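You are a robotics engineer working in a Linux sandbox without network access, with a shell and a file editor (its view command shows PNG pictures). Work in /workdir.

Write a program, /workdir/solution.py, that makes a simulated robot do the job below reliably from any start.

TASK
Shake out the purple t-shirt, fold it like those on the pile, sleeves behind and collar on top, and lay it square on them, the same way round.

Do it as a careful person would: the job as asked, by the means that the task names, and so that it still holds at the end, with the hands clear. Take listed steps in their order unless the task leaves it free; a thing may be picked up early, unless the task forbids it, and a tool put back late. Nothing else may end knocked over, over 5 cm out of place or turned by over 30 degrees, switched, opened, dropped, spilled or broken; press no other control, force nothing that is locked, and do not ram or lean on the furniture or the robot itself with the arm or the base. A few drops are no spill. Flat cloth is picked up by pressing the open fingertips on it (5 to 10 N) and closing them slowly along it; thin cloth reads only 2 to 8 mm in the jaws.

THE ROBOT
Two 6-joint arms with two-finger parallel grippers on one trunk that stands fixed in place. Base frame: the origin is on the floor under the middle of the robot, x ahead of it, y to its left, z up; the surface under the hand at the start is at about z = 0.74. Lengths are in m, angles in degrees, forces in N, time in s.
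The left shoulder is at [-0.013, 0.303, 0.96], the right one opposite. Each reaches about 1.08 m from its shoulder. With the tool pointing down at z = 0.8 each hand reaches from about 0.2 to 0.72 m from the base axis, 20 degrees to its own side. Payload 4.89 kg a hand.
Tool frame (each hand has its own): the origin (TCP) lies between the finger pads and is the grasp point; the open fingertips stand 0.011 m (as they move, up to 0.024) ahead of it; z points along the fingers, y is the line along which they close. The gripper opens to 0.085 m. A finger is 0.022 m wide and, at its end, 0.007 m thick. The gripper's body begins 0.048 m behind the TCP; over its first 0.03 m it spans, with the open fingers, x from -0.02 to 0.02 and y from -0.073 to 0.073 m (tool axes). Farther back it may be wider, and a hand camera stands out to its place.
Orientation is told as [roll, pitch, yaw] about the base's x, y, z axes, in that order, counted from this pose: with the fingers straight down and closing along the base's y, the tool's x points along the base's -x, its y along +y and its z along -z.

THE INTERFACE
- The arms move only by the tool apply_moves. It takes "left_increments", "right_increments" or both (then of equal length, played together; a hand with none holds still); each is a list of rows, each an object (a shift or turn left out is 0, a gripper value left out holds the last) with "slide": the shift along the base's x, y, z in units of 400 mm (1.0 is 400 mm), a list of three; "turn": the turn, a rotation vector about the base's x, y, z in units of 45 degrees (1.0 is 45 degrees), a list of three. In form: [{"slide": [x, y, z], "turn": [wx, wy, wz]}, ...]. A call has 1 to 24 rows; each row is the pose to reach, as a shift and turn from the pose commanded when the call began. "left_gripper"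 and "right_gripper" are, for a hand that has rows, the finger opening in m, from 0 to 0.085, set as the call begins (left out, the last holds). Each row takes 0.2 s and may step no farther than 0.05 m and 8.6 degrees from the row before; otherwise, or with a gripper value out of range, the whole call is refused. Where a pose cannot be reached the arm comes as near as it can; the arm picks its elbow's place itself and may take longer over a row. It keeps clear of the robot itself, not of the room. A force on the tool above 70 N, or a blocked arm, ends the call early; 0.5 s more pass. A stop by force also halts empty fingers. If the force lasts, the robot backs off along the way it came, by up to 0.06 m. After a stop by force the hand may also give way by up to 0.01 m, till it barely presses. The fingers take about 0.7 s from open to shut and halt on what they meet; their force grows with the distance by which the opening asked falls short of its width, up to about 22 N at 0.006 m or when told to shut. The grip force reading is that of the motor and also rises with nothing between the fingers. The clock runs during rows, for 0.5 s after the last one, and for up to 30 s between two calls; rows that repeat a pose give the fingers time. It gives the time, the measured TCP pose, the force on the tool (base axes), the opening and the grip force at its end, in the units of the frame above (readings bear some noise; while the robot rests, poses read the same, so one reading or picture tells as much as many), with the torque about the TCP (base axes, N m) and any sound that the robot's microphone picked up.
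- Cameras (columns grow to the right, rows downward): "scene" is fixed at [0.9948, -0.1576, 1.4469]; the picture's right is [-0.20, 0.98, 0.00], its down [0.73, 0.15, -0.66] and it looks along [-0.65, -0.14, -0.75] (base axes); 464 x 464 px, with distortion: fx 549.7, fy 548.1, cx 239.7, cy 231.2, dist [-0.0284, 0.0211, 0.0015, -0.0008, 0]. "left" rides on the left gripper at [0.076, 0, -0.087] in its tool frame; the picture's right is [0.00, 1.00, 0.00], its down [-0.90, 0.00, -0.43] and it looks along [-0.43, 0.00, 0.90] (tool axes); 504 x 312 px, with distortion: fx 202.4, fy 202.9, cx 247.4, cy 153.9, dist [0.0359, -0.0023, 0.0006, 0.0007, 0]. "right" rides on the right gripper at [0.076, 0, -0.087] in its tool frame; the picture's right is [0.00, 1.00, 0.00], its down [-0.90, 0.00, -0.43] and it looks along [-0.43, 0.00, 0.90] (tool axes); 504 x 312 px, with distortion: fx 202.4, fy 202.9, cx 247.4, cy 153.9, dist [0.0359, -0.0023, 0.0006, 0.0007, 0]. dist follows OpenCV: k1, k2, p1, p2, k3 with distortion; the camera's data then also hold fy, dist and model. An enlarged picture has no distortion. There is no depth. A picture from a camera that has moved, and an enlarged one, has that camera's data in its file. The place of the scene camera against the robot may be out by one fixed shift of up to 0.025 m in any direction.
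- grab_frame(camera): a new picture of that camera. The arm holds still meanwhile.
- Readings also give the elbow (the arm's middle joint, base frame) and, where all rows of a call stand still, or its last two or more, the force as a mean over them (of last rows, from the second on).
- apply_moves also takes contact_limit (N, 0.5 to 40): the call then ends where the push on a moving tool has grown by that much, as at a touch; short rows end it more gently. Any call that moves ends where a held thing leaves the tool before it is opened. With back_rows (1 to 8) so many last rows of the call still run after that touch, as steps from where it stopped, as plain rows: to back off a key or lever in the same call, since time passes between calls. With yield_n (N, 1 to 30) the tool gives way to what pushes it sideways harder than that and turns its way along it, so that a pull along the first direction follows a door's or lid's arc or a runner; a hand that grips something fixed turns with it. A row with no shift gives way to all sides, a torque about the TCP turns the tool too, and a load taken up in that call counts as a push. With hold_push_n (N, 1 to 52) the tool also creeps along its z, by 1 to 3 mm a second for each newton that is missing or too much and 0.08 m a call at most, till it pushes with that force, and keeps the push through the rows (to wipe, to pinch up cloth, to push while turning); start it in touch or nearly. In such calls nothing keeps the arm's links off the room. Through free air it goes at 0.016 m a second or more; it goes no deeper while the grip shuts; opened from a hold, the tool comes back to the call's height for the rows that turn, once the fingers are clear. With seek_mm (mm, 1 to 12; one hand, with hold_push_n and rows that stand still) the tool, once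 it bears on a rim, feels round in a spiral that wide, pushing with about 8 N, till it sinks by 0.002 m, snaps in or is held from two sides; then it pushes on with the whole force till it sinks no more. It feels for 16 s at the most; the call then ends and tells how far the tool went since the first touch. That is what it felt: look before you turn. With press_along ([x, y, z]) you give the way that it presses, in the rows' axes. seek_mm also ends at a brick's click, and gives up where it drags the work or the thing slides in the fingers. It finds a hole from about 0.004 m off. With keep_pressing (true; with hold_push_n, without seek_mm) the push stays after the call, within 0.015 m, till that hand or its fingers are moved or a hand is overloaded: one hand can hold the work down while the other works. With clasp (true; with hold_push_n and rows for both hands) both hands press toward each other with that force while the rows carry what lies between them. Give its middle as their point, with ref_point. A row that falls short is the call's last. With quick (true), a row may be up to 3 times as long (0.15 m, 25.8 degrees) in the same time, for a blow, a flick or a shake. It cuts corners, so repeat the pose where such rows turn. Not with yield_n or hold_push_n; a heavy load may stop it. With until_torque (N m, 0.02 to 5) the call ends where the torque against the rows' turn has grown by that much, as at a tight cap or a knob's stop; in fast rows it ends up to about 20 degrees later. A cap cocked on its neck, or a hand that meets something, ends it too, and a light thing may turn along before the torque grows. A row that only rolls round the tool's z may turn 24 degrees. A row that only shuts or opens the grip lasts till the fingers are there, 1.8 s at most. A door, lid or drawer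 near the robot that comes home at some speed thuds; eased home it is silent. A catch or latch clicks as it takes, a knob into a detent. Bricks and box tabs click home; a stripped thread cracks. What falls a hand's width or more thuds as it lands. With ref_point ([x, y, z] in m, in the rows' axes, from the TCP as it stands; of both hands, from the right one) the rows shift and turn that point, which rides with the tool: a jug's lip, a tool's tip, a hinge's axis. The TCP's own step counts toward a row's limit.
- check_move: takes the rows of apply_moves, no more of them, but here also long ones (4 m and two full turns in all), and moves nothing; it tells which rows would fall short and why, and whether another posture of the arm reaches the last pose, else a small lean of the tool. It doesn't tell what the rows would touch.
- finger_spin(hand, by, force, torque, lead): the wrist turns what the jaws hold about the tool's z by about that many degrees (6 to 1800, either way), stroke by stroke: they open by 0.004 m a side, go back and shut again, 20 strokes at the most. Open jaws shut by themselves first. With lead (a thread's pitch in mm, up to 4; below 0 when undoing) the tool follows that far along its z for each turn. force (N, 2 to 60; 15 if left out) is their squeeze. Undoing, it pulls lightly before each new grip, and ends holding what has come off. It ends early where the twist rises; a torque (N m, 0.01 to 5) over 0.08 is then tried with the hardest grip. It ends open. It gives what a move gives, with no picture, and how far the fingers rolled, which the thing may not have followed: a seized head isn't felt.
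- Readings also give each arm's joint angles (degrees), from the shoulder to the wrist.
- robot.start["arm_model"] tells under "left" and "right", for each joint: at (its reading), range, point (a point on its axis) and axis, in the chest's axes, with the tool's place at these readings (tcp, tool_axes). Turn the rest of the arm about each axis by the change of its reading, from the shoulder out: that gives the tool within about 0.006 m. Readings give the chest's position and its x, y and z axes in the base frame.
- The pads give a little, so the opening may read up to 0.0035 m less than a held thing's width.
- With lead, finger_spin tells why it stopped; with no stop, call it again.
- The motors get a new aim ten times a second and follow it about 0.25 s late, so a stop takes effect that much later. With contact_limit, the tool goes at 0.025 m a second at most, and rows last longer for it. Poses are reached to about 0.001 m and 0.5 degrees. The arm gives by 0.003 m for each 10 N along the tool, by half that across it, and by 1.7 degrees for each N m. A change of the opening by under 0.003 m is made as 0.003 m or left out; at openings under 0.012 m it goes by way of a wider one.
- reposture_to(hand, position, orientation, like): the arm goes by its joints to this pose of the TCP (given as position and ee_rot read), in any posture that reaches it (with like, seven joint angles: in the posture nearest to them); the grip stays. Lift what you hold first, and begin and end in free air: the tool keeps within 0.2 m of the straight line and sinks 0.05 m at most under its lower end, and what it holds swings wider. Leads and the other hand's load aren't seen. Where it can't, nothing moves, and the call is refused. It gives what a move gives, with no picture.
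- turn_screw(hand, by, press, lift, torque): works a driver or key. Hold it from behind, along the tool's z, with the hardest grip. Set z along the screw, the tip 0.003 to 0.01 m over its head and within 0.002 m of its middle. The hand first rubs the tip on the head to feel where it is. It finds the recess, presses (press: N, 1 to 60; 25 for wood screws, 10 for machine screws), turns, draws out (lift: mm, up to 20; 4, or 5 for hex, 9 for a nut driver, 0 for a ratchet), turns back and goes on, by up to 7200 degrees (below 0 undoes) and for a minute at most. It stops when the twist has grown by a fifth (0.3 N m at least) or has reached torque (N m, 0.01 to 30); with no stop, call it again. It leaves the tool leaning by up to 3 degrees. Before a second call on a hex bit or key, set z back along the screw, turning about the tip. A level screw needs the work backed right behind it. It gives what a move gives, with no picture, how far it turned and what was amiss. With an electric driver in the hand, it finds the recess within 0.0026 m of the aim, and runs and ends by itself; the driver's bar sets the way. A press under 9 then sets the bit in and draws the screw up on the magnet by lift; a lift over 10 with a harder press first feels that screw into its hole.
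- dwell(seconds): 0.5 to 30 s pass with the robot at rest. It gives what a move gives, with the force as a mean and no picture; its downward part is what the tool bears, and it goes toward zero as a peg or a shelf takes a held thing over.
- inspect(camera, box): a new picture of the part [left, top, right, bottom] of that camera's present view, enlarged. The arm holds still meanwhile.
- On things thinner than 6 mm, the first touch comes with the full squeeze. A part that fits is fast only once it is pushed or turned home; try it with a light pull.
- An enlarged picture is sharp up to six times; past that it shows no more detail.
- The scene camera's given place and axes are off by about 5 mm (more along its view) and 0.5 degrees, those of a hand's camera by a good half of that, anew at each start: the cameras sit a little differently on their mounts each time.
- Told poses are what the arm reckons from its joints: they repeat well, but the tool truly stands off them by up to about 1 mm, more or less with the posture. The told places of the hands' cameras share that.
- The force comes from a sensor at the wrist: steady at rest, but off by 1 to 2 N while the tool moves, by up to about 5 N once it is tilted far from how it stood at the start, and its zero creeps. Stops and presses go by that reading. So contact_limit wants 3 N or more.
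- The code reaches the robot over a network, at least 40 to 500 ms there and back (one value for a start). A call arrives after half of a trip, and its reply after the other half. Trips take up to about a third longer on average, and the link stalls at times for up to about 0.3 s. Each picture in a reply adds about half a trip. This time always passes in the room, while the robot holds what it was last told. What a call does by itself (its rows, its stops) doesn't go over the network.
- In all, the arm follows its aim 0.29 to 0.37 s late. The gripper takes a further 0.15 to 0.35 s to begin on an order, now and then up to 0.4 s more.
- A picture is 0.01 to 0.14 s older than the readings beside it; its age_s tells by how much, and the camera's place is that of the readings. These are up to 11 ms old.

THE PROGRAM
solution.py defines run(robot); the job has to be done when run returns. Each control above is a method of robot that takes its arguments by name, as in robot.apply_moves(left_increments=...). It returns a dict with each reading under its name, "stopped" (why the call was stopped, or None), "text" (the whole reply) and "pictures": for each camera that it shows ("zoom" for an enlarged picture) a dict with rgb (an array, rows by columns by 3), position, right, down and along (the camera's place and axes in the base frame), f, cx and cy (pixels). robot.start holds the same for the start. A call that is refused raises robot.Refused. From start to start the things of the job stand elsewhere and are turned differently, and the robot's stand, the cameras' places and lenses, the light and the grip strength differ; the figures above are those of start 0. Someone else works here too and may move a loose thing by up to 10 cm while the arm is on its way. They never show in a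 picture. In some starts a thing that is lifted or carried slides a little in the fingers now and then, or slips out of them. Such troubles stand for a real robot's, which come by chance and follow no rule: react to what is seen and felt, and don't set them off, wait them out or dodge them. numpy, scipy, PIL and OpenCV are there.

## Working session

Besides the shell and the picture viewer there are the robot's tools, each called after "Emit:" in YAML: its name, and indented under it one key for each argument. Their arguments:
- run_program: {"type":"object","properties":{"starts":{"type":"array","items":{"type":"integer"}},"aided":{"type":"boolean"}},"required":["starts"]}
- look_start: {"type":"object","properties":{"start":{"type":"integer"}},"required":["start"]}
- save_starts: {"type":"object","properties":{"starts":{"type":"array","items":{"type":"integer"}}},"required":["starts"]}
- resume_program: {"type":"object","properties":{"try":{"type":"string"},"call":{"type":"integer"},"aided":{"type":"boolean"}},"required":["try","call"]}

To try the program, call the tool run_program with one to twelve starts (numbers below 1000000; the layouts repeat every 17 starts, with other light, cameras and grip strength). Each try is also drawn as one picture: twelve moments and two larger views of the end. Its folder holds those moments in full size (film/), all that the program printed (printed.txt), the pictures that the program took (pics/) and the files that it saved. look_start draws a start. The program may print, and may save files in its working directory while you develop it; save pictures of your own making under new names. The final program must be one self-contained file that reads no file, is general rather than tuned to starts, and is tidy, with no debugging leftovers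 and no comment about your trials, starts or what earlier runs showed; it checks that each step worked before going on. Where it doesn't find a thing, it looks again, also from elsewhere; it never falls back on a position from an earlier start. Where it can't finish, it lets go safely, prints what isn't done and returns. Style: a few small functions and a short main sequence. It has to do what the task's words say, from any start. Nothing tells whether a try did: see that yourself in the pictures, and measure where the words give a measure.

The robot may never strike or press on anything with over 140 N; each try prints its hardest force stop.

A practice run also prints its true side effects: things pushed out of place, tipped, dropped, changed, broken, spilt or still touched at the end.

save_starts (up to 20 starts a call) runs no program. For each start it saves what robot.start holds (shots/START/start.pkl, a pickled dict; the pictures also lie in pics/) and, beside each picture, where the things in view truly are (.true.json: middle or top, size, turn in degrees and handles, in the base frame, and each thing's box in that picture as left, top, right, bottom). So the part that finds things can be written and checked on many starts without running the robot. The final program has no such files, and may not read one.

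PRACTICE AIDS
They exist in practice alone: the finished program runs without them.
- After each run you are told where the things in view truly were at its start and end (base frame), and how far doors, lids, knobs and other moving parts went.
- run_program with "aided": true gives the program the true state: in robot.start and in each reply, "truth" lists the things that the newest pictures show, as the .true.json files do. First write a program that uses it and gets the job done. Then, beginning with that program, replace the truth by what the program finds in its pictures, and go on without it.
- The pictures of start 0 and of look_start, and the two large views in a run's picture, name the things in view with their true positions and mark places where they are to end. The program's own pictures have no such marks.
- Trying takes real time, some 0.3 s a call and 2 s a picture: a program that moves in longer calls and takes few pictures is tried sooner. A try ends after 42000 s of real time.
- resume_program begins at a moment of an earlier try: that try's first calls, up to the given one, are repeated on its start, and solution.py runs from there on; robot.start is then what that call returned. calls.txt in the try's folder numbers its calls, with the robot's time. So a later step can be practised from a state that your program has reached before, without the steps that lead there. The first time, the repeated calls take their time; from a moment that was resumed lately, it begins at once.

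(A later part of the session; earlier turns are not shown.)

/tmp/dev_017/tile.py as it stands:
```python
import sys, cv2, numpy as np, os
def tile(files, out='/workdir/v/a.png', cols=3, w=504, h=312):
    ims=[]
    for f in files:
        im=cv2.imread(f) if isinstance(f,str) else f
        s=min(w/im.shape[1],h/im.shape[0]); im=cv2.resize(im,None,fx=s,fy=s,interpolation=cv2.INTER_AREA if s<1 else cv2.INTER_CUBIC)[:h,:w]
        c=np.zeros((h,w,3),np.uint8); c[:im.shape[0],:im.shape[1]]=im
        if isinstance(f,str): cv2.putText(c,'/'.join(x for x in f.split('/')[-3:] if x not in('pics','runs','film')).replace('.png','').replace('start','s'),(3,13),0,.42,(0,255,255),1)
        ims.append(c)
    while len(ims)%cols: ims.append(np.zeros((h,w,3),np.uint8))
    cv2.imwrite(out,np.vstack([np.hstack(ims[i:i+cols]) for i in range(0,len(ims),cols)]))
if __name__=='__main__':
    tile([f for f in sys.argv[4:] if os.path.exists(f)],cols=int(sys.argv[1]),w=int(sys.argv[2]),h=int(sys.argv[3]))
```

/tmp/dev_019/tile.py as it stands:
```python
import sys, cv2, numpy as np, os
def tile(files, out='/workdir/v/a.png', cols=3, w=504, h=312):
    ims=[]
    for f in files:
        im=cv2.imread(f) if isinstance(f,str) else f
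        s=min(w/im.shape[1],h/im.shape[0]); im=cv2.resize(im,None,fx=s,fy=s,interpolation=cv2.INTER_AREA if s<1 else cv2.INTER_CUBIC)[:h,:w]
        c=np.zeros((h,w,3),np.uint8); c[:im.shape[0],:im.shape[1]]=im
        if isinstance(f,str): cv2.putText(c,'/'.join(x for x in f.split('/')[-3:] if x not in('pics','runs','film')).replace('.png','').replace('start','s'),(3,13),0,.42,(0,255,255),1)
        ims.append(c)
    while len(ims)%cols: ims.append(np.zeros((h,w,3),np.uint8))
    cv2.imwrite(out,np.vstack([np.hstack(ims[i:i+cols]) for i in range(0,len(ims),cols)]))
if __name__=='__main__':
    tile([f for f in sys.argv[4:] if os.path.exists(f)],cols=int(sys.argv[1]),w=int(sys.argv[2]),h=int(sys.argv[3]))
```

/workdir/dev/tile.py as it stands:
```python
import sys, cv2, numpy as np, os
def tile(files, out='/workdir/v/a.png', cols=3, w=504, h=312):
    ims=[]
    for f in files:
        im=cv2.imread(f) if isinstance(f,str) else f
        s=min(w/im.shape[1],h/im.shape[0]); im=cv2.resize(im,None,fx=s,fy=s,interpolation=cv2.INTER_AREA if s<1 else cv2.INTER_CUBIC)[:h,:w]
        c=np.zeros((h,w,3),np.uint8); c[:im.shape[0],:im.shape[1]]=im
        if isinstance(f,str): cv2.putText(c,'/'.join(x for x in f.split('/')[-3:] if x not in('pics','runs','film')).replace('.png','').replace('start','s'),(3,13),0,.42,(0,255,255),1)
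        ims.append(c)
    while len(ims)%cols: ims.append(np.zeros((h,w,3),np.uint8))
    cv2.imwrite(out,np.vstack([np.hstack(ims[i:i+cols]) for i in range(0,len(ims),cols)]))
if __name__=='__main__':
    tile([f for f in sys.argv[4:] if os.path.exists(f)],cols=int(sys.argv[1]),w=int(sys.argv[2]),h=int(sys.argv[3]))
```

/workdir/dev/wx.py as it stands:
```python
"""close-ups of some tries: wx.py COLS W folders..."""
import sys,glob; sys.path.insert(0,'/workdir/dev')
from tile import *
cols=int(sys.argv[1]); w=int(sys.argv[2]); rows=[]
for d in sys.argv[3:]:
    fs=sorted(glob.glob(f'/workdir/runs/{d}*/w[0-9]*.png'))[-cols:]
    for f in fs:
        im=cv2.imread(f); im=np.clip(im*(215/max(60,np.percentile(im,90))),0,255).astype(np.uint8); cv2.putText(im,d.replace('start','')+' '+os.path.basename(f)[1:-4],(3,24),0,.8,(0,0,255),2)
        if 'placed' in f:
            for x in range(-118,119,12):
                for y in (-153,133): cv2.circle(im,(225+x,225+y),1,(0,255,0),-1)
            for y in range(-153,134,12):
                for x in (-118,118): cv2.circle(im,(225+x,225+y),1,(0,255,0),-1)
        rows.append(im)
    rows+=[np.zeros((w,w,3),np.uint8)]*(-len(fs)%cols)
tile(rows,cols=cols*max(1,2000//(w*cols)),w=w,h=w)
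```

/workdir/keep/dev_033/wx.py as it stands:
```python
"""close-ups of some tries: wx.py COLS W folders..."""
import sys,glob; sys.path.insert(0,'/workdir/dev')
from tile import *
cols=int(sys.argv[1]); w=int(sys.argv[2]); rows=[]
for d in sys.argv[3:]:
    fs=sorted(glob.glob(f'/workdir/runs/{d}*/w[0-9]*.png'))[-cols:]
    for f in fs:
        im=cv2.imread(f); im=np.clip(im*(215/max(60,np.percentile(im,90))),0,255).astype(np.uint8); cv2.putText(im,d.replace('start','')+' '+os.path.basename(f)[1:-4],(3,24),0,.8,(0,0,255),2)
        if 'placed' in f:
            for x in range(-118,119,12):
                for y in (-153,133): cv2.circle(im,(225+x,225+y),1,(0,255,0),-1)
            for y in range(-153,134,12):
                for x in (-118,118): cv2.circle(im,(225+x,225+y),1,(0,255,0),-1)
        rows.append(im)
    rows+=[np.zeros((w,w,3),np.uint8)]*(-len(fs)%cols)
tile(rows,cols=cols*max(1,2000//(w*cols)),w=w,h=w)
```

```bash
cd /workdir/dev; cat c2_see.py; cat c3_spread.py
```

```text
# ---------------------------------------------------------------- seeing

def overhead(picture, height):
    """A picture redrawn over GRID as if all in it lay at this height, with the table's colour made white."""
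    ray = np.dstack([GRID, np.full(GRID.shape[:2], TABLE + height)]) - picture["position"]
    depth = np.maximum(ray @ picture["along"], 1e-3)
    x, y = np.clip(ray @ picture["right"] / depth, -2, 2), np.clip(ray @ picture["down"] / depth, -2, 2)
    k1, k2, p1, p2, k3 = picture.get("dist", np.zeros(5))
    r2 = x * x + y * y
    radial = 1 + r2 * (k1 + r2 * (k2 + r2 * k3))
    column = picture["f"] * (x * radial + 2 * p1 * x * y + p2 * (r2 + 2 * x * x)) + picture["cx"]
    row = picture.get("fy", picture["f"]) * (y * radial + p1 * (r2 + 2 * y * y) + 2 * p2 * x * y) + picture["cy"]
    rgb = np.asarray(picture["rgb"], np.float32)
    inside = (r2 < 4) & (column > 1) & (row > 1) & (column < rgb.shape[1] - 2) & (row < rgb.shape[0] - 2)
    seen = inside & ((y < 0.13) | (abs(x) < 0.30) & (y < 0.62))
    light = rgb[rgb.sum(2) >= np.percentile(rgb.sum(2), 75)]
    rgb = cv2.remap(rgb / np.median(light, 0), column.astype(np.float32), row.astype(np.float32), cv2.INTER_LINEAR)
    red, green, blue = cv2.GaussianBlur(rgb * inside[..., None], (0, 0), 0.8).transpose(2, 0, 1)
    total = red + green + blue + 0.2
    return SimpleNamespace(
        picture=picture, seen=seen, light=np.log(total),
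        purple=((blue - green) / total > 0.075) & (blue > red),
        pink=((red - green) / total > 0.075) & (blue > green) & (red > blue),
        orange=((red - blue) / total > 0.13) & (green > blue))


def largest(mask):
    labels, _ = ndimage.label(mask)
    return labels == 1 + np.argmax(np.bincount(labels.ravel(), minlength=2)[1:])


def grown(mask, reach):
    return cv2.distanceTransform(np.uint8(~mask), cv2.DIST_L2, 5) * CELL <= reach


def signed_gap(mask):
    outside, inside = (cv2.distanceTransform(np.uint8(m), cv2.DIST_L2, 5) for m in (~mask, mask))
    return CELL * np.where(mask, 0.5 - inside, outside - 0.5)


def garment(view, colour):
    """The largest patch of a colour together with its orange print, or None."""
    core = largest(~grown(~grown(colour, 0.003), 0.005))
    core = grown(core, 0.003)
    if core.sum() * CELL ** 2 < 0.005:
        return None
    hull = cv2.fillConvexPoly(np.zeros(core.shape, np.uint8), cv2.convexHull(cv2.findNonZero(np.uint8(core))), 1) > 0
    emblem = view.orange & grown(hull, 0.006)
    mask = core | grown(emblem, 0.012) & ~grown(~grown(core | emblem, 0.012), 0.012)
    mask = ndimage.binary_fill_holes(largest(mask))
    edge = max(cv2.findContours(np.uint8(mask), cv2.RETR_EXTERNAL, cv2.CHAIN_APPROX_NONE)[0], key=len)
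    corners = cv2.approxPolyDP(edge, 2.5, True)[:, 0]
    return SimpleNamespace(
        view=view, mask=mask, points=GRID[mask], emblem=GRID[emblem & mask], area=mask.sum() * CELL ** 2,
        outline=GRID[edge[:, 0, 1], edge[:, 0, 0]], corners=GRID[corners[:, 1], corners[:, 0]],
        gap=signed_gap(mask), whole=view.seen[grown(mask, 0.008)].all())


def photograph(arms, centre, facing=None, height=0.48):
    """A picture of the table round a point, from the hand that is nearest to it."""
    hand = min(SIDE, key=lambda h: norm(centre - BASE[h][:2]))
    out = unit(centre - BASE[hand][:2])
    ahead = out if facing is None else facing
    poses = np.array([waypoint(centre - 0.05 * ahead - back * out, height, 5 * ahead - 100 * back * out,
                               angle(out) + wrap(angle(ahead) - angle(out))) for back in np.arange(0, 0.4, 0.01)])
    arms.travel({hand: poses[np.argmin(trouble(hand, poses, arms.relief)[0])]}, opening=0.085)
    return arms.robot.grab_frame(camera=hand)["pictures"][hand]


def find(arms, colour, centre, level, height=0.48):
    """The garment of this colour, seen whole. Looks again from elsewhere where it is cut off or missing."""
    places = [centre + offset for offset in ([0, 0.3], [0, -0.3], [0.2, 0], [-0.2, 0])]
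    cloth, facing = None, None
    for attempt in range(7):
        view = overhead(photograph(arms, centre, facing, height), level)
        cloth = garment(view, getattr(view, colour) & view.seen)
        if cloth and (cloth.whole or attempt >= 2):
            return cloth
        if cloth:
            centre, size, turn = cv2.minAreaRect(np.float32(cloth.outline))
            centre, height = np.array(centre), height + 0.04
            out = angle(centre - min(BASE.values(), key=lambda base: norm(centre - base[:2]))[:2])
            facing = heading(out + wrap(turn + 90 * (size[0] > size[1]) - out, 180))
        elif places:
            centre = places.pop(0)
    raise Unfinished(f"the {colour} shirt was not found")


def shows_print(cloth):
    return len(cloth.emblem) * CELL ** 2 > 0.002


def rectangle(cloth, collar):
    """The frame at the middle of a folded shirt, with y roughly at the collar's angle, and its size."""
    def bounds(degrees):
        return np.percentile(Frame([0, 0], degrees).local(cloth.points[::3]), [1.5, 98.5], axis=0)

    turn = min(collar + np.arange(-45, 45, 1.0), key=lambda degrees: np.ptp(bounds(degrees), axis=0).prod())
    return Frame(Frame([0, 0], turn).world(bounds(turn).mean(0)), turn), np.ptp(bounds(turn), axis=0) / 0.97


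# ---------------------------------------------------------------- the table and what stands on it

def table_edge(view, centre):
    """The table's frame: origin on its front edge, y inward. The edge is the strongest step down in brightness."""
    clear = view.seen & ~grown(view.purple | view.pink, 0.015)
    inward = angle(centre) + np.arange(-70, 70, 1.0)
    depths, along = np.arange(0.04, 0.5, 0.004), np.arange(-0.28, 0.281, 0.01)
    ahead = heading(inward)[:, None, None]
    lines = centre - depths[:, None, None] * ahead + along[:, None] * left_of(ahead)
    near, far = lines - 0.006 * ahead, lines + 0.006 * ahead
    step = np.clip(at(view.light, far) - at(view.light, near), -0.4, 0.4) * at(clear, near) * at(clear, far)
    i, j = np.unravel_index(step.mean(2).argmax(), step.shape[:2])
    return Frame(centre - depths[j] * heading(inward[i]), inward[i])


def wall_depth(view, frame):
    """How far in the table meets the wall: a dark seam along it."""
    depths, along = np.arange(0.45, 0.9, 0.004), np.arange(-0.35, 0.351, 0.01)
    lines = frame.world(np.stack(np.broadcast_arrays(along, depths[:, None]), -1))
    sides = [lines - 0.02 * frame.y, lines + 0.02 * frame.y]
    dip = np.minimum(*[at(view.light, side) for side in sides]) - at(view.light, lines)
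    return depths[(np.clip(dip, -0.05, 0.05) * at(view.seen, sides[0]) * at(view.seen, sides[1])).sum(1).argmax()]


def find_tub(picture, where):
    """The cells under the washing tub, found by its thin bright rim."""
    view = overhead(picture, 0.083)
    light = cv2.GaussianBlur(view.light, (0, 0), 1.0)
    ridge = np.max([light - np.maximum(np.roll(light, step, (0, 1)), np.roll(light, np.negative(step), (0, 1)))
                    for step in ((5, 0), (0, 5), (4, 4), (4, -4))], axis=0)
    ridge = np.float32(np.clip(ridge, 0, 0.06) * (where & ~grown(~view.seen, 0.015)))[::2, ::2]
    patch = np.stack(np.meshgrid(*[np.arange(-46, 47) * 2 * CELL] * 2, indexing="ij"), -1)

    def beyond_rim(frame, points):
        corner = abs(frame.local(points)) - [0.098, 0.093]
        return norm(above(corner, 0)) + np.minimum(corner.max(-1), 0) - 0.032

    best = (0.018, None)
    for degrees in range(0, 180, 3):
        rim = np.float32(abs(beyond_rim(Frame([0, 0], degrees), patch)) < 0.003)
        score = cv2.filter2D(ridge, -1, rim / rim.sum(), borderType=cv2.BORDER_CONSTANT)
        if score.max() > best[0]:
            best = score.max(), Frame(GRID[::2, ::2][np.unravel_index(score.argmax(), score.shape)], degrees)
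    return best[0], beyond_rim(best[1], GRID) < 0.025 if best[1] else np.zeros(GRID.shape[:2], bool)


class Table:
    """relief: the height of what stands at each cell; crowding: how far a cell lies outside the free top."""

    def __init__(self, arms):
        views = [overhead(picture, 0.03) for picture in arms.robot.start["pictures"].values()]
        near = (norm(GRID) > 0.35) & (norm(GRID) < 1.1)
        heap = max((largest(view.purple & near) for view in views), key=np.sum)
        shirt = self.find_shirt(arms, GRID[heap].mean(0) if heap.any() else np.array([0.65, 0]), 0.01)
        self.frame = table_edge(shirt.view, self.shirt_at)
        self.read([photograph(arms, self.frame.world([across, 0.28]), self.frame.y) for across in (0.22, 0, -0.22)])
        self.find_pile(arms)

    def read(self, pictures):
        views = [overhead(picture, 0) for picture in pictures]
        across, depth = self.frame.local(GRID).transpose(2, 0, 1)
        wall = np.median([wall_depth(view, self.frame) for view in views])
        self.top = (depth > 0) & (depth < wall) & (abs(across) < 0.65)
        seen = np.any([view.seen for view in views], axis=0)
        shirt = grown(np.any([largest(view.purple) for view in views], axis=0), 0.02)
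        pink = np.any([view.pink & view.seen for view in views], axis=0) & self.top & (depth > 0.02) & ~shirt
        pile = largest(~grown(~pink, 0.014))
        self.pile_at = GRID[pile].mean(0) if pile.any() else self.frame.origin
        self.fixed = np.where(depth > 0, 0.0, np.where(GRID[..., 0] < 0.2, 0.06, -0.3))
        self.fixed[self.top & (~seen & (depth > 0.2) | grown(pink & ~grown(pile, 0.08), 0.015))] = 0.06
        plain = self.top & (depth > 0.03) & ~grown(pink, 0.025) & ~shirt
        self.fixed[max((find_tub(picture, plain) for picture in pictures), key=lambda tub: tub[0])[1]] = 0.09
        self.fixed[(depth > wall - 0.02) | (across > np.where(depth > -0.1, 0.58, 0.5))] = 1.0
        self.top &= (abs(across) < 0.45) & (depth > 0.025)

    def find_pile(self, arms):
        cloth = find(arms, "pink", self.pile_at, PILE_HEIGHT - 0.012, height=0.36)
        if not shows_print(cloth):
            raise Unfinished("it could not be seen which way round the pile lies")
        frame, self.pile_size = rectangle(cloth, angle(cloth.points.mean(0) - cloth.emblem.mean(0)))
        self.set_pile(arms, frame)

    def find_shirt(self, arms, centre, level, height=0.48):
        cloth = find(arms, "purple", centre, level, height)
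        self.shirt_at = cloth.points.mean(0)
        return cloth

    def set_pile(self, arms, frame):
        self.pile, self.pile_at = frame, frame.origin
        under = (abs(frame.local(GRID)) < PILE_SIZE / 2).all(-1)
        self.relief = arms.relief = np.where(under, PILE_HEIGHT, self.fixed)
        free = self.top & ~grown(self.relief > 0, 0.025) & ~grown(self.relief > 0.05, 0.03) & ~grown(self.relief > 0.5, 0.07)
        self.crowding = cv2.distanceTransform(np.uint8(~free), cv2.DIST_L2, 5) * CELL
        self.spots = GRID[::8, ::8][self.crowding[::8, ::8] < 0.02]


# ---------------------------------------------------------------- the shape of a t-shirt
# In a shirt's frame the origin is the middle of the hem and y points to the collar.

def polyline(*corners, spacing=0.015):
    return np.vstack([np.linspace(a, b, max(2, int(norm(np.subtract(b, a)) / spacing))) for a, b in zip(corners, corners[1:])])


HEM = polyline((-0.14, 0), (0.14, 0))
HEM_END = np.vstack([HEM, mirrored(polyline((HALF_WIDTH, 0.02), (HALF_WIDTH, 0.11)))])
FLANK = polyline((HALF_WIDTH, 0.02), (HALF_WIDTH, 0.22))
SHOULDERS = mirrored(polyline((0, 0.43), (0.03, 0.435), (0.052, 0.445), (0.075, 0.433), (0.125, 0.406), spacing=0.008))


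def gaps(cloth, frame, shape):
    """How far each point of a shape lies outside the cloth."""
    return ndimage.map_coordinates(cloth.gap, ((frame.world(shape) - GRID[0, 0]) / CELL).T, order=1, mode="nearest")


def fit(cloth, frame, shape):
    """The frame near this one in which the shape lies best on the cloth's outline."""
    def moved(change):
        return Frame(frame.origin + change[:2], frame.angle + 300 * change[2])

    best = optimize.least_squares(lambda change: np.r_[gaps(cloth, moved(change), shape), 0.15 * change],
                                  np.zeros(3), loss="soft_l1", f_scale=0.003, x_scale=0.01)
    return moved(best.x)


def find_hem(cloth):
    """The frame of the likeliest hem, a straight edge of the shirt's width between square corners, and its misfit."""
    def misfit(frame):
        hollow = above(gaps(cloth, frame, HEM_END * [0.8, 0.8] + [0, 0.03]), 0)
        x, y = frame.local(cloth.outline).T
        stray = above(abs(x[y < 0.1]).max(initial=0), 0.19) + above(-y.min(), 0.03)
        return np.minimum(abs(gaps(cloth, frame, HEM_END)), 0.03).mean() + hollow.mean() + 0.2 * stray

    guesses = [Frame((a + b) / 2, angle(b - a) + 90) for a, b in itertools.permutations(cloth.corners, 2)
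               if 0.22 < norm(b - a) < 0.36]
    frames = [fit(cloth, frame, HEM_END) for frame in sorted(guesses, key=misfit)[:5]]
    return min(((frame, misfit(frame)) for frame in frames), key=lambda found: found[1], default=(None, 1))


def flat_frame(cloth, hem, slack):
    """The shirt's frame if it lies flat and open with both sleeves out, within limits times the slack; else None."""
    x, y = hem.local(cloth.outline).T
    short = LENGTH - y[abs(x) < 0.08].max()
    body = np.vstack([mirrored(FLANK[:-3]), HEM, SHOULDERS - [0, short]])
    frame = fit(cloth, hem, body)
    misfit = abs(gaps(cloth, frame, body))
    sleeves = min(x[y > 0.2].max(initial=0), -x[y > 0.2].min(initial=0))
    if max(abs(short) / 0.028, misfit.mean() / 0.0044, np.percentile(misfit, 95) / 0.0135) < slack and sleeves > 0.175:
        return frame


def tip_spot(table, cloth, tip):
    """Where to pinch a tip of the outline, farther in on the pile, and the direction into the cloth."""
    inward = unit(cloth.points[norm(cloth.points - tip) < 0.05].mean(0) - tip)
    return tip + (0.04 if level(table.relief, tip + 0.04 * inward) else 0.016) * inward, inward


def hem_corner(cloth, frame, side):
    points = frame.local(cloth.outline)
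    points = points[points[:, 1] < 0.12]
    return points[np.argmax(points @ [side, -1])]


# ---------------------------------------------------------------- shaking out

def strain(hand, points, height):
    """A rough cost of having this hand at these points."""
    away, other = norm(points - BASE[hand][:2]), norm(points - BASE[hand][:2] * [1, -1])
    reach = np.hypot(away, height - BASE[hand][2])
    return 100 * above(reach, 0.85) + 3000 * above(reach, 1.05) + 500 * above(0.33, away) + 500 * above(0.47, other)


def pair_strain(left, right, height=0):
    crossing = abs(line_turn(left, right))
    return strain("left", left, height) + strain("right", right, height) + 0.1 * above(crossing, 45) + 3 * above(crossing, 85)


def either_way(first, second):
    return np.minimum(pair_strain(first, second), pair_strain(second, first))


def placements(table, footprint, cost):
    """For each direction, the frame on the free top that costs least: [(cost, frame)], best first."""
    found = []
    for degrees in np.arange(0, 360, 10) + table.frame.angle:
        frame = Frame([0, 0], degrees)

        def where(point):
            return table.spots + frame.world(point)

        crowding = at(table.crowding, table.spots[:, None] + frame.world(footprint))
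        costs = 1500 * crowding.max(1) + 3000 * crowding.mean(1) + cost(where, degrees)
        costs += 30 * norm(where(footprint.mean(0)) - table.frame.world([-0.04, 0.26]))
        found.append((costs.min(), Frame(table.spots[costs.argmin()], degrees)))
    return sorted(found, key=lambda option: option[0])


def lay_ways(pinches, frame, offsets, drop, turn=0):
    """Ways that lift the held points till the cloth hangs free, shake it, and lay it down along the frame's y."""
    top, start = drop + 0.05, frame.world([0, 1.08 * drop])
    held = np.array([pinch.held for pinch in pinches.values()])
    middle = held.mean(0)
    ways = []
    for point, offset in zip(held, offsets):
        arm = angle(point - middle)
        radius = np.linspace(0.95 * norm(point - middle), 0.92 * abs(offset), 4)
        way = [waypoint(middle + radius[0] * heading(arm), 0.13)]
        way += [waypoint(middle + k / 3 * (start - middle) + radius[k] * heading(arm + k / 3 * turn),
                         top * share, turn=k / 3 * turn) for k, share in ((1, 0.7), (2, 0.95), (3, 1))]
        way += [waypoint(way[-1][:2], top + 0.09, turn=turn)]
        way += [waypoint(frame.world([taut * offset, short * drop]), 0.012 + high * drop, turn=turn)
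                for short, high, taut in zip((1.08, 0.82, 0.49, 0.2, 0), (1.03, 0.64, 0.26, 0.06, 0), (0.94, 0.97, 0.98, 1, 1))]
        ways.append(way)
    return ways


def draw_out(arms, table, cloth, laid):
    """Lifts the shirt by a tip, at best the one that hung lowest when it was last laid, and lays it down in a line."""
    def routes(pinches):
        hand, = pinches

        def cost(where, _):
            near, far = where([0, 0]), where([0, 0.48])
            inland = table.frame.local(where([0, 0.3]))[:, 1]
            return strain(hand, near, 0) + strain(hand, where([0, 0.54]), 0.6) + either_way(near, far) + 2000 * above(0.19, inland)

        for extra, frame in placements(table, mirrored(polyline((0.03, -0.02), (0.11, 0.25), (0.08, 0.48), spacing=0.06)), cost)[:3]:
            yield extra, lay_ways(pinches, frame, [0], 0.5), frame

    tips = cloth.outline[::4]
    slimness = np.array([-np.sum(norm(cloth.points[::4] - tip) < 0.06) / 700 for tip in tips])
    score = slimness + 1.5 * norm(tips - cloth.points.mean(0)) - 5 * at(table.crowding, tips) + 0.01 * RANDOM.normal(size=len(tips))
    if laid:
        score += 5 * laid.local(tips)[:, 1]
    for _ in range(4):
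        tip = tips[score.argmax()]
        plan = plan_carry([tip_spot(table, cloth, tip)], routes, table.relief)
        if plan:
            return lay(arms, table, plan, 0.5, thickness=0.012)
        score[norm(tips - tip) < 0.06] = -np.inf


def lay_strain(where, x, drop):
    """A rough cost of a lay with the left hand this far to the left and the right hand opposite."""
    return sum(pair_strain(where([x, y]), where([-x, y]), height) for y, height in ((0, 0), (1.08 * drop, drop + 0.1)))


def plan_two_handed(table, spots, drop, half, places, sides=(1, -1), bite=0.04):
    """Lays the cloth from two spots, held 2 * half apart, at one of places(x of the left hand).
    Side +1 puts the first spot on the left of the frame's y."""
    def routes(pinches):
        first, held = SIDE[next(iter(pinches))], np.array([pinch.held for pinch in pinches.values()])
        options = [(cost, frame, side) for side in sides for cost, frame in places(side * first * half)]
        for cost, frame, side in sorted(options, key=lambda option: option[0]):
            offsets = [side * half, -side * half]
            turn = line_turn(*frame.world([[offsets[0], 0], [offsets[1], 0]])[::first]) - line_turn(*held[::first])
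            turn += wrap(angle(side * frame.x) - angle(held[0] - held[1]) - turn)
            yield cost, lay_ways(pinches, frame, offsets, drop, turn), frame

    return plan_carry(spots, routes, table.relief, bite)


def folding_places(table, side):
    """Where the shirt can be laid, with the left hand on this side of it, and then folded: [(cost, frame)]."""
    def cost(where, _):
        laying = lay_strain(where, 0.135 * side, 0.44)
        halving = np.min([sum(pair_strain(where([x, y]), where([-x, y])) for y in (0, 0.39)) for x in (0.07, -0.07)], 0)
        sides = sum(np.minimum(either_way(where([0.15 * side, 0]), where([0.21 * side, 0.32])), 30) for side in (1, -1))
        return laying + halving + sides

    def sequel(laid):
        frames = [Frame(laid.world(drift), laid.angle) for drift in mirrored([[0.015, 0], [0.015, -0.03]])]
        plans = [plan_half_fold(table, frame, mirrored([[0.072, 0.012]]), LENGTH) for frame in frames]
        plans += [plan_side_fold(table, laid, side, [spot]) for side in (1, -1) for spot in ([0.155, -0.005], [0.215, 0.31])]
        return sum(0.1 * plan.cost + sum(abs(pinch.askew) / 2 for pinch in plan.pinches.values()) if plan else 150
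                   for plan in plans)

    footprint = mirrored(polyline((0, -0.02), (0.175, -0.02), (0.175, 0.2), (0.225, 0.32), (0.07, 0.44), (0, 0.44), spacing=0.06))
    return [(rough + sequel(frame), frame) for rough, frame in placements(table, footprint, cost)[:6]]


def lay(arms, table, plan, drop, thickness, stroke=0.0):
    """Carries out a lay; gives the frame along which the cloth was laid, or None."""
    if plan and arms.carry(plan, thickness, stroke=stroke, shake_at=4):
        table.shirt_at = plan.note[0].world([0, drop / 2])
        return plan.note[0]


def lay_by_tips(arms, table, cloth, tips, sides=(1, -1)):
    """Hangs the shirt from two tips of its outline."""
    spots = [tip_spot(table, cloth, tip) for tip in tips]
    half = 0.49 * norm(spots[0][0] - spots[1][0]) - 0.018
    footprint = mirrored(polyline((0, -0.02), (half + 0.02, -0.02), (half * 0.8, 0.33), (0, 0.36), spacing=0.07))

    def places(x):
        return placements(table, footprint, lambda where, _: lay_strain(where, x, 0.34))[:3]

    if half > 0.11:
        return lay(arms, table, plan_two_handed(table, spots, 0.34, half, places, sides), 0.3, thickness=0.008, stroke=-0.03)


def far_tips(cloth, laid):
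    """The tip that hung lowest, and the one farthest from it."""
    first = cloth.corners[np.argmax(laid.local(cloth.corners)[:, 1])]
    return first, cloth.corners[np.argmax(norm(cloth.corners - first))]


def sleeve_tips(cloth, hem):
    points = cloth.outline[hem.local(cloth.outline)[:, 1] > 0.2]
    return [points[np.argmax(hem.local(points) @ [side, 0.3])] for side in (1, -1)]


def lay_by_hem(arms, table, cloth, hem, face_up, bite=0.028):
    """Hangs the shirt from the corners of its hem and lays it on its face where both hands can fold it."""
    inward, inset, stroke = ([0, 1], [0.014, 0.010], 0.03) if face_up else ([1, 0], [0.010, 0.014], -0.02)
    spots = [(hem.world(hem_corner(cloth, hem, side) + np.multiply(inset, [-side, 1])),
              hem.world(np.multiply(inward, [-side, 1])) - hem.origin) for side in (1, -1)]
    half = HALF_WIDTH - 0.002 - inset[0] - inward[0] * bite / 2

    def places(x):
        return [(cost + 50 * table.used.count(frame), frame) for cost, frame in table.folding_places[np.sign(x)]]

    plan = plan_two_handed(table, spots, 0.44, half, places, [-1 if face_up else 1], bite)
    table.used.append(lay(arms, table, plan, 0.42, thickness=0.004, stroke=stroke))
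    return table.used[-1]


def shake_out(arms, table):
    """Lays the shirt down again and again till it lies flat on its face; gives what is seen then, and its frame."""
    laid, face_up, steps = None, False, ["none"]
    while arms.reading["clock"] < LAST_LAY:
        cloth = table.find_shirt(arms, table.shirt_at, level(table.relief, table.shirt_at) + 0.006)
        hem, misfit = find_hem(cloth)
        spread = misfit < 0.009 and steps[-4:] != ["hem"] * 4
        face_up = not face_up if steps[-1] == "sleeves" else shows_print(cloth)
        if misfit < 0.009 and not face_up and steps[-1] == "hem":
            flat = flat_frame(cloth, hem, min(0.85 + 0.12 * steps.count("hem"), 1.5))
            if flat:
                return cloth, flat
        tangled = steps[-1] == "tips" and cloth.area < 0.055 or steps[-2:] == ["tips"] * 2
        if spread and steps[-2:] != ["failed"] * 2:
            step, laid = "hem", lay_by_hem(arms, table, cloth, hem, face_up)
        elif spread and steps[-3:] != ["failed"] * 3:
            step, laid = "sleeves", lay_by_tips(arms, table, cloth, sleeve_tips(cloth, hem), [1])
        elif laid and not tangled:
            step, laid = "tips", lay_by_tips(arms, table, cloth, far_tips(cloth, laid))
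        else:
            step, laid = "draw", draw_out(arms, table, cloth, laid)
        steps.append(step if laid else "failed")
    raise Unfinished("the shirt could not be spread flat")
```

```bash
cd /workdir/dev; cat hook.py; cat b.py; cat t_hang.py; cat t_f.py; cat t_corn.py; cat tb.py; cat mocks.sh
```

```text
# ================= development hook
import sys, time, traceback
V = dict(cap=690)
_log = open("log.txt", "w"); _poses = open("poses.txt", "w"); _S = SimpleNamespace(k=0, arms=None, pic=None, truth=None, tag="", cpu=time.process_time())
def _r(x): return np.round(np.asarray(x, float), 3).tolist()
def say(*a):
    print(f"{_S.arms.reading['clock']:6.1f}" if _S.arms else "", *a, file=_log, flush=True)
class _Robot:
    def __init__(s, r): s.r, s.start, s.n, s.Refused = r, r.start, 0, r.Refused
    def apply_moves(s, **a):
        out = s.r.apply_moves(**a); s.n += 1
        if out["stopped"]: say("   STOP", s.n, str(out["stopped"])[:150])
        for l in out.get("text", "").split("\n"):
            if "as far as" in l or "short" in l: say("   SHORT", s.n, l[:220])
        print(s.n, out["clock"], len(a.get("left_increments") or a["right_increments"]), *[k for k in ("quick", "hold_push_n") if k in a], *[(h[0], _r(out[h + "_position"]), out[h + "_ee_rot"], out[h + "_gripper_width"], out.get(h + "_joint angles")) for h in SIDE], file=_poses, flush=True)
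        f = max(np.linalg.norm(out[h + "_ft_force"]) for h in SIDE)
        if f > 20: say("   FORCE", s.n, round(f))
        return out
    def grab_frame(s, **a):
        if _S.arms.reading["clock"] > V["cap"] and a["camera"] != "scene" and not _S.arms.holding(["left"]) and not _S.arms.holding(["right"]): V["cap"] = 1e9; raise Unfinished("cap")
        out = s.r.grab_frame(**a); s.n += 1; _S.pic = out["pictures"][a["camera"]]; _S.truth = out.get("truth"); return out
def _ortho(p, c, z, half=.33, res=.0015, frame=None):
    g = np.stack(np.meshgrid(np.arange(half, -half, -res), np.arange(half, -half, -res)), -1)
    ray = np.dstack([Frame(c, frame or 0).world(g), np.full(g.shape[:2], TABLE + z)]) - p["position"]
    d = np.maximum(ray @ p["along"], 1e-3); x, y = ray @ p["right"] / d, ray @ p["down"] / d
    k1, k2, p1, p2, k3 = p.get("dist", np.zeros(5)); r2 = np.minimum(x * x + y * y, 4); q = 1 + r2 * (k1 + r2 * k2)
    return cv2.remap(np.ascontiguousarray(p["rgb"]), np.float32(p["f"] * x * q + p["cx"]), np.float32(p.get("fy", p["f"]) * y * q + p["cy"]), cv2.INTER_CUBIC)[..., ::-1]
def peek(arms):
    say("  peek call", arms.robot.n)
    for c in ("scene", "left", "right"):
        cv2.imwrite(f"p{_S.k:02d}_{arms.robot.n}_{c}.png", np.asarray(arms.robot.grab_frame(camera=c)["pictures"][c]["rgb"])[..., ::-1])
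    return True
def _wrap(name, after=None, owner=None):
    f = getattr(owner, name) if owner else globals()[name]
    def g(*a, **k):
        if name in _TAGS: _S.tag = _TAGS[name]; say(name, "call", _S.arms.robot.n)
        out = f(*a, **k)
        if after: after(out, *a, **k)
        return out
    setattr(owner, name, g) if owner else globals().__setitem__(name, g)
_TAGS = dict(draw_out="draw", lay_by_tips="tips", lay_by_hem="hem", fold_sides="side", fold_in_half="half", lay_on_pile="placed", push_pile="placed")
def _found(c, arms, colour, centre, level, height=None):
    if colour == "purple":
        _S.k += 1; cv2.imwrite(f"v{_S.k:02d}_{_S.tag}.png", _ortho(_S.pic, c.points.mean(0), level))
    t = [t for t in _S.truth or [] if "shirt" in t["name"] and (colour in t["name"] or "pink" in t["name"] and _S.tag in ("placed", "tug"))]
    say("  see", colour, _S.k, "call", arms.robot.n, _r(c.points.mean(0)), "area", round(c.area, 4), "emblem", round(len(c.emblem) * .04), "whole", c.whole, *[{k: v for k, v in x.items() if k not in ("name", "box")} for x in t[:2]])
    if colour == "purple" and _S.tag in ("placed", "tug", "half"):
        cv2.imwrite(f"w{_S.k:02d}_{_S.tag}.png", _ortho(_S.pic, _S.table.pile.origin if _S.tag != "half" else c.points.mean(0), level, .18, .0008, _S.table.pile.angle))
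def _plan(p, spots, *a, **k):
    if any(f.name in ("sequel", "plan_delivery", "plan_stopover") for f in traceback.extract_stack()) and not k.get("top"): return
    cpu = time.process_time(); _S.cpu, d = cpu, cpu - _S.cpu
    say("  plan", _r([s[0] for s in spots]), p and (round(p.cost), [(_r(n.origin), round(n.angle)) for n in p.note]), "cpu", round(d, 1))
    for h, path in (p.paths.items() if p else []):
        say("     ", h, "closing", round(p.pinches[h].closing), "askew", p.pinches[h].askew, "from", _r(path[0]), "to", _r(path[-1]), "leans", np.round(norm(path[:, 3:5])).astype(int).tolist())
def _pinched(ok, arms, plan, *a):
    say("  pinch", ok, *[(h, arms.reading[h + "_gripper_width"], _r((arms.pose(h) - plan.paths[h][0])[:3]), _r(arms.reading[h + "_ft_force"])) for h in plan.paths])
_release = Arms.release
def _rel(self, plan, *a, **k):
    say("  release", *[(h, self.reading[h + "_gripper_width"], _r((self.pose(h) - p[-1])[:3])) for h, p in plan.paths.items()]); _release(self, plan, *a, **k)
Arms.release = _rel
for _n in _TAGS: _wrap(_n)
_wrap("plan_delivery", lambda p, t, f, *a: any(x.name == "plan_stopover" for x in traceback.extract_stack()) or (say("  delivery"), _plan(p, [[f.origin]], top=1))); _wrap("plan_stopover", lambda p, t, f, *a: (say("  stopover"), _plan(p, [[f.origin]], top=1)))
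_wrap("plan_push", lambda o, *a: any(x.name == "pile_places" for x in traceback.extract_stack()) or say("  push", o and (o.hand, round(o.cost), _r(o.poses[1]), _r(o.poses[2]))))
_wrap("find", _found); _wrap("plan_carry", _plan); _wrap("pinch", _pinched, Arms)
_wrap("travel", lambda ok, arms, goals, *a, **k: ok or say("   TRAVEL FAILED", {h: (_r(g), _r(arms.pose(h))) for h, g in goals.items()}), Arms)
_wrap("find_hem", lambda o, c: say("  hem", o[0] and (_r(o[0].origin), round(o[0].angle)), round(o[1], 4)))
_wrap("plan_travel", lambda o, *a: (o.tight > .04 or len(o.route) > 4) and say("   route", len(o.route), "tight", round(o.tight, 3), "cost", round(o.cost)))
_wrap("strip_frame", lambda o, c, f: say("  strip", _r(o.origin), round(o.angle, 1), [_r(np.percentile(p[abs(p[:, 1] - y) < .01, 0], [0, 100])) for p in [o.local(c.points)] for y in (.02, .1, .2, .3, .37) if (abs(p[:, 1] - y) < .01).any()]))
_wrap("flat_frame", lambda o, c, h, k: say("  flat", o and (_r(o.origin), round(o.angle)), _r(np.ptp(h.local(c.outline), axis=0))))
_wrap("rectangle", lambda o, c, *a: say("  rect", _r(o[0].origin), round(o[0].angle, 1), _r(o[1]), "extent", _r([o[0].local(c.outline).min(0), o[0].local(c.outline).max(0)])))
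_wrap("flap_spot", lambda o, c, f, s, z: o[1] > .02 and say("  flap", s, z, _r(o[0]), round(o[1], 3)))
_wrap("follow", lambda o, *a: say("  frame", _r(o[1].origin), round(o[1].angle, 1)))
_wrap("set_pile", lambda o, t, a, f: (setattr(_S, "table", t), say("  pile", _r(f.origin), round(f.angle, 1))), Table)
_wrap("faults", lambda o, t, c: say("  faults", {k[:9]: round(float(v), 2) for k, v in o.items()}, "edges", _r(np.percentile(t.pile.local(c.points), [0.7, 99.3], axis=0)), "pile", _r(t.pile_size)))
_stack = stack
def stack(arms, *a):
    _stack(arms, *a); say("SUCCESS")
    if arms.reading["clock"] < V["cap"] - 290: raise Spoiled("practice")
_print = print
def print(*a, **k):
    if "file" not in k: say("PRINT", *a)
    _print(*a, **k)
_init = Arms.__init__
def _ini(self, robot): _init(self, robot); _S.arms = self
Arms.__init__ = _ini
_run = run
def run(robot):
    sc = VARIANTS and robot.start["pictures"].get("scene")
    V.update(VARIANTS.get(str(round(float(sc["f"]) + float(sc["position"][0]), 3)), {}) if sc else {}); say(V); globals().update({k: v for k, v in V.items() if k.isupper()})
    try: globals().get("experiment", _run)(_Robot(robot))
    except Exception:
        say(traceback.format_exc()); print("CRASH", traceback.format_exc()[-300:])
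    say("end")
import sys; sys.path.insert(0,'/workdir/dev'); import mk
F=['c1_arms.py','c2_see.py','c3_spread.py','c4_fold.py','hook.py']
def build(V={},extra=[]): mk.build(F+extra,V)
if __name__=='__main__': build()
from tb import *
S=np.array([.188,.215])
def show(p): return p and (round(p.cost),[(h[0],int(p.pinches[h].askew),int(m.norm(q[0,3:5])),int(m.norm(q[:,3:5]).max()),int(m.norm(q[-1,3:5]))) for h,q in p.paths.items()])
def pushes(t,g):
    x,y=t.pile.local(g.origin).round(3); L=[(t.pile,[x,0]),(t.pile.shifted([x,0]),[0,y]),(g,[0,-y]),(t.pile.shifted([x,0]),[-x,0])]
    return [(lambda o:o and (o.hand[0],round(o.cost)))(m.plan_push(t,f,np.array(s))) for f,s in L if any(s)]
if __name__=='__main__':
  for k in map(int,sys.argv[1:]):
    t=table(k); t0=time.time(); G=m.pile_places(t)
    print(k,'pile',t.frame.local(t.pile.origin).round(2),'goals',[(100*t.pile.local(g.origin)).round().astype(int).tolist() for g in G],round(time.time()-t0,1))
    for side in (1,-1):
        f=min(m.folding_places(t,side),key=lambda o:o[0])[1]; pk=m.Frame(f.world([0,.32]),f.angle); t0=time.time()
        p=m.plan_delivery(t,pk,S,True,G)
        print('  ',side,'package',t.frame.local(pk.origin).round(2),round(m.wrap(pk.angle)),end=' ')
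        if not p:
            s=m.plan_stopover(t,pk,S,True,G); print('STOP',show(s),s and (t.frame.local(s.note[0].origin).round(2),round(m.wrap(s.note[0].angle))),end=' ')
            p=s and m.plan_delivery(t,s.note[0],S,False,G)
        print(show(p),p and (t.pile.local(p.note[0].origin).round(2),pushes(t,p.note[0])),round(time.time()-t0,1),'s',flush=True)
from tb import *
import types
def ev(pic,pile,ang,size=(.178,.21)):
    v=m.overhead(geo.load(pic),.052); c=m.garment(v,v.purple&v.seen)
    t=types.SimpleNamespace(pile=m.Frame(pile,ang),pile_at=np.array(pile),pile_size=np.array(size))
    print(pic[14:],{k[:12]:round(float(x),2) for k,x in m.faults(t,c).items()})
import re
for d in ('030_start51','031_start108'):
    l=[x for x in open(f'/workdir/runs/{d}/log.txt') if re.search(r'\d+   pile \[',x)][-1]
    a=list(map(float,re.findall(r'-?\d+\.\d+',l)))
    ev(sorted(glob.glob(f'/workdir/runs/{d}/pics/*.png'))[-1],a[1:3],a[3])
import re,sys,ast,glob,numpy as np
for f in sorted(glob.glob(f'/workdir/runs/{sys.argv[1]}*/log.txt')):
    L=open(f).read().split('\n'); tag=''; print(f.split('/')[3])
    for i,l in enumerate(L):
        m=re.match(r'\s*[\d.]+ (\w+) call',l)
        if m: tag=m[1]
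        if 'see purple' in l and tag in('fold_in_half','lay_on_pile','push_pile') and '{' in l:
            t=[ast.literal_eval(x) for x in re.findall(r'\{[^{}]*\}',l)]; t=[x for x in t if 'own_corners' in x or 'neck' in x or any('own' in k for k in x)]
            r=[x for x in L[i+1:i+9] if '  rect' in x]
            if tag=='fold_in_half': r=r[1:]
            if not t or not r: continue
            t=t[0]; a=list(map(float,re.findall(r'-?\d+\.\d+',r[0]))); o=np.array(a[1:3]); h=np.radians(a[3]); Y=np.array([np.cos(h),np.sin(h)]); X=np.array([-Y[1],Y[0]])
            loc=lambda p:[int(round(1000*v)) for v in ((np.array(p[:2])-o)@X,(np.array(p[:2])-o)@Y,p[2]-.74)]
            ks=[k for k in t if 'own' in k][0]; nk=[k for k in t if 'neck' in k or 'top_edge' in k]
            print('  ',l[:6],l.split()[3],tag[:7],'size',a[4:6],'hem',[loc(p) for p in t[ks][:2]],'neck',[loc(t[k]) for k in nk],'top',round(t.get('top_z',0)-.74,3),'box',np.array([loc(p) for p in t['corners']])[:,:2].tolist(),t['lies_open'])
"""load the current build and a surveyed table of layout k (cached)"""
import sys, os, glob, pickle, time, numpy as np, importlib.util
sys.path.insert(0,'/workdir/dev'); import geo; from lay import L; from surv import survey
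os.makedirs('/tmp/mock/tb',exist_ok=True); os.chdir('/tmp/mock/tb')
src=open('/workdir/solution.py').read(); src=src[:src.index('_log = open')]
import types; m=types.ModuleType('m'); exec(src,m.__dict__)
def table(k):
    d,P=survey(k)
    t=m.Table.__new__(m.Table); v=m.overhead(P[0],.01); c=m.garment(v,v.purple&v.seen); t.shirt_at=c.points.mean(0); t.frame=m.table_edge(v,t.shirt_at); t.read(P[1:])
    pk=L[k]['folded pink t-shirt']; f=m.Frame(pk['centre'][:2],pk['yaw']+90); t.set_pile(types.SimpleNamespace(),f)
    return t
export OMP_NUM_THREADS=1; cd /workdir
(for k in "$@"; do python3 dev/mock2.py $k; done > /tmp/m1.txt 2>&1 ) & ( for k in "$@"; do python3 dev/mock2.py $k up; done > /tmp/m2.txt 2>&1); wait; cat /tmp/m1.txt /tmp/m2.txt | tr -d "'" | sort -n -s -k1,1
```

```bash
cd /workdir; python3 dev/wx.py 7 280 033_start65 033_start67 033_start70 033_start71 033_start72 033_start73 033_start75 033_start76 033_start77; python3 dev/t_corn.py 033; ls runs/033_start70
```

```text
033_start65
    216.1 9 fold_in size [0.19, 0.216] hem [[-56, 101, 14], [46, 84, 15]] neck [[4, 111, 2]] top 0.044 box [[-95, -93], [-84, 102], [91, 107], [93, -107]] 0.28
    277.7 10 lay_on_ size [0.201, 0.23] hem [[72, 60, 9], [-87, 35, 14]] neck [[8, 115, 3]] top 0.053 box [[98, 109], [102, -92], [-81, -102], [-70, 115]] 0.31
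    329.8 11 push_pi size [0.21, 0.237] hem [[54, 42, 46], [-109, 14, 30]] neck [[5, 120, 43]] top 0.088 box [[-93, 107], [95, 110], [103, -104], [-83, -98]] 0.33
    669.0 26 fold_in size [0.186, 0.224] hem [[-57, 82, 27], [55, 58, 11]] neck [[-5, 113, 6]] top 0.067 box [[-91, -108], [-83, 106], [73, 117], [99, -101]] 0.28
033_start67
    388.4 13 fold_in size [0.181, 0.222] hem [[-68, 74, 36], [78, 63, 17]] neck [[-11, 111, 2]] top 0.064 box [[-97, -104], [-90, 107], [77, 111], [88, -109]] 0.29
    461.6 14 lay_on_ size [0.214, 0.215] hem [[119, 46, 2], [-101, 16, 5]] neck [[13, 105, 3]] top 0.057 box [[-96, -101], [-67, 120], [86, 109], [99, -98]] 0.31
    511.7 15 lay_on_ size [0.199, 0.227] hem [[64, 80, 49], [-109, -32, 2]] neck [[7, 127, 35]] top 0.078 box [[-101, 106], [87, 123], [106, -89], [-81, -119]] 0.34
033_start68
033_start70
    260.4 9 fold_in size [0.182, 0.207] hem [[-36, 95, 16], [33, 84, 9]] neck [[-3, 103, 2]] top 0.044 box [[-91, -104], [-83, 99], [82, 99], [86, -105]] 0.27
    327.5 10 lay_on_ size [0.177, 0.219] hem [[51, 79, 4], [-46, 64, 9]] neck [[9, 114, 2]] top 0.039 box [[90, 105], [88, -98], [-91, -100], [-80, 114]] 0.29
    406.7 11 push_pi size [0.202, 0.216] hem [[58, 81, 44], [-95, 70, 45]] neck [[17, 113, 43]] top 0.084 box [[-113, 99], [97, 107], [87, -105], [-80, -99]] 0.31
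    437.9 12 push_pi size [0.202, 0.216] hem [[57, 80, 44], [-96, 68, 45]] neck [[15, 112, 43]] top 0.084 box [[-115, 97], [95, 105], [87, -106], [-81, -102]] 0.31
033_start71
    357.8 15 fold_in size [0.186, 0.225] hem [[-62, -40, 44], [78, -27, 38]] neck [[3, 121, 2]] top 0.048 box [[82, 123], [93, -109], [-90, -95], [-49, 127]] 0.29
    425.4 16 lay_on_ size [0.185, 0.229] hem [[83, 39, 7], [-95, 20, 8]] neck [[5, 100, 2]] top 0.054 box [[-94, -88], [-76, 107], [88, 109], [81, -91]] 0.29
    478.2 17 lay_on_ size [0.195, 0.225] hem [[110, 14, 3], [-106, -11, 30]] neck [[7, 117, 23]] top 0.085 box [[105, 99], [80, -112], [-92, -105], [-91, 114]] 0.33
033_start72
    291.8 11 fold_in size [0.185, 0.211] hem [[-50, 67, 43], [47, 62, 30]] neck [[6, 104, 2]] top 0.049 box [[92, 100], [97, -105], [-87, -96], [-92, 85]] 0.27
    353.8 12 lay_on_ size [0.191, 0.207] hem [[73, 75, 6], [-45, 49, 8]] neck [[-5, 88, 2]] top 0.044 box [[-98, -96], [-86, 111], [89, 110], [82, -86]] 0.27
    413.8 13 push_pi size [0.197, 0.208] hem [[75, 93, 50], [-61, 67, 56]] neck [[1, 119, 33]] top 0.08 box [[-88, 117], [107, 102], [85, -92], [-96, -96]] 0.3
    433.8 14 push_pi size [0.196, 0.207] hem [[73, 95, 50], [-63, 67, 56]] neck [[-2, 119, 32]] top 0.08 box [[-97, 110], [105, 104], [85, -90], [-95, -97]] 0.3
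033_start73
    243.0 9 fold_in size [0.181, 0.213] hem [[-39, 89, 11], [67, 85, 17]] neck [[6, 108, 2]] top 0.05 box [[94, 104], [93, -105], [-92, -103], [-92, 96]] 0.28
    295.9 10 lay_on_ size [0.186, 0.223] hem [[49, 66, 7], [-87, 59, 11]] neck [[8, 113, 6]] top 0.039 box [[-82, -103], [-72, 122], [90, 108], [95, -96]] 0.29
    338.1 11 lay_on_ size [0.205, 0.222] hem [[54, 68, 47], [-99, 22, 2]] neck [[16, 120, 43]] top 0.078 box [[-103, 108], [111, 101], [102, -104], [-81, -95]] 0.33
    586.0 21 fold_in size [0.191, 0.219] hem [[-89, 70, 30], [52, 73, 28]] neck [[-11, 110, 2]] top 0.049 box [[-96, -104], [-97, 99], [75, 93], [95, -105]] 0.29
    623.8 22 lay_on_ size [0.201, 0.234] hem [[94, 39, 20], [-100, 33, 19]] neck [[12, 124, 43]] top 0.093 box [[-65, 118], [102, 110], [92, -101], [-89, -102]] 0.33
033_start75
    391.2 12 fold_in size [0.186, 0.212] hem [[-44, 84, 10], [58, 92, 18]] neck [[10, 112, 2]] top 0.046 box [[-88, 103], [93, 107], [98, -91], [-88, -100]] 0.28
    461.7 13 lay_on_ size [0.186, 0.216] hem [[52, 69, 5], [-79, 65, 11]] neck [[-18, 108, 2]] top 0.037 box [[-91, -100], [-92, 117], [81, 100], [89, -100]] 0.28
    501.2 14 lay_on_ size [0.197, 0.217] hem [[42, 60, 53], [-50, 91, 49]] neck [[-5, 118, 43]] top 0.075 box [[-100, 112], [95, 105], [88, -107], [-88, -96]] 0.31
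033_start76
    315.0 14 fold_in size [0.197, 0.214] hem [[-34, 29, 54], [48, 43, 59]] neck [[9, 104, 2]] top 0.062 box [[97, -105], [-89, -91], [-71, 97], [89, 96]] 0.28
    361.5 15 lay_on_ size [0.213, 0.222] hem [[90, 64, 43], [-66, 56, 47]] neck [[-18, 118, 43]] top 0.085 box [[-74, 123], [96, 92], [90, -92], [-111, -93]] 0.33
    677.2 25 fold_in size [0.182, 0.222] hem [[-49, 68, 33], [38, 68, 18]] neck [[3, 112, 2]] top 0.065 box [[-87, 101], [92, 103], [98, -100], [-90, -104]] 0.29
033_start77
    246.1 10 fold_in size [0.193, 0.211] hem [[-53, 73, 37], [22, 85, 11]] neck [[5, 97, 4]] top 0.055 box [[92, -109], [-93, -106], [-82, 84], [96, 81]] 0.28
    300.5 11 push_pi size [0.205, 0.228] hem [[109, 40, 2], [-61, 70, 49]] neck [[-4, 121, 43]] top 0.089 box [[-58, 132], [85, 106], [101, -90], [-96, -94]] 0.32
    314.1 12 push_pi size [0.205, 0.231] hem [[113, 33, 2], [-56, 72, 47]] neck [[4, 120, 43]] top 0.086 box [[92, 102], [98, -97], [-98, -92], [-50, 134]] 0.33
    588.1 23 fold_in size [0.199, 0.212] hem [[-23, 71, 11], [56, 93, 11]] neck [[16, 99, 3]] top 0.042 box [[92, 82], [92, -112], [-103, -102], [-93, 83]] 0.29
    645.5 24 push_pi size [0.205, 0.232] hem [[68, 62, 43], [-76, 65, 40]] neck [[-11, 119, 43]] top 0.094 box [[98, 103], [99, -104], [-95, -93], [-67, 121]] 0.32
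    658.0 25 push_pi size [0.205, 0.231] hem [[69, 64, 43], [-76, 65, 40]] neck [[-12, 120, 43]] top 0.093 box [[98, 105], [99, -102], [-94, -93], [-66, 122]] 0.32
033_start78
    235.5 8 fold_in size [0.195, 0.228] hem [[-52, 72, 29], [62, 67, 31]] neck [[-4, 121, 2]] top 0.056 box [[51, 136], [82, -96], [-88, -108], [-99, 104]] 0.3
    304.2 9 lay_on_ size [0.214, 0.227] hem [[66, 53, 8], [-87, 19, 2]] neck [[19, 88, 2]] top 0.054 box [[-85, -95], [-98, 94], [112, 107], [87, -102]] 0.32
    376.9 10 lay_on_ size [0.225, 0.236] hem [[59, 53, 14], [-112, -14, -23]] neck [[37, 87, 8]] top 0.057 box [[98, 107], [98, -107], [-89, -104], [-106, 107]] 0.34
033_start79
    248.5 10 fold_in size [0.199, 0.213] hem [[-73, 92, 16], [82, 78, 19]] neck [[-14, 108, 2]] top 0.046 box [[-102, 99], [75, 106], [92, -98], [-102, -102]] 0.29
    310.3 11 lay_on_ size [0.218, 0.219] hem [[102, 72, 9], [-98, 46, 7]] neck [[27, 111, 8]] top 0.043 box [[113, 110], [108, -94], [-81, -97], [-70, 112]] 0.32
calls.txt
film
film.png
log.txt
pics
poses.txt
printed.txt
solution.py
v01_.png
v02_.png
v03_draw.png
v04_tips.png
v05_hem.png
v06_side.png
v07_side.png
v08_side.png
v09_half.png
v10_placed.png
v11_placed.png
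v12_placed.png
w09_half.png
w10_placed.png
w11_placed.png
w12_placed.png
```

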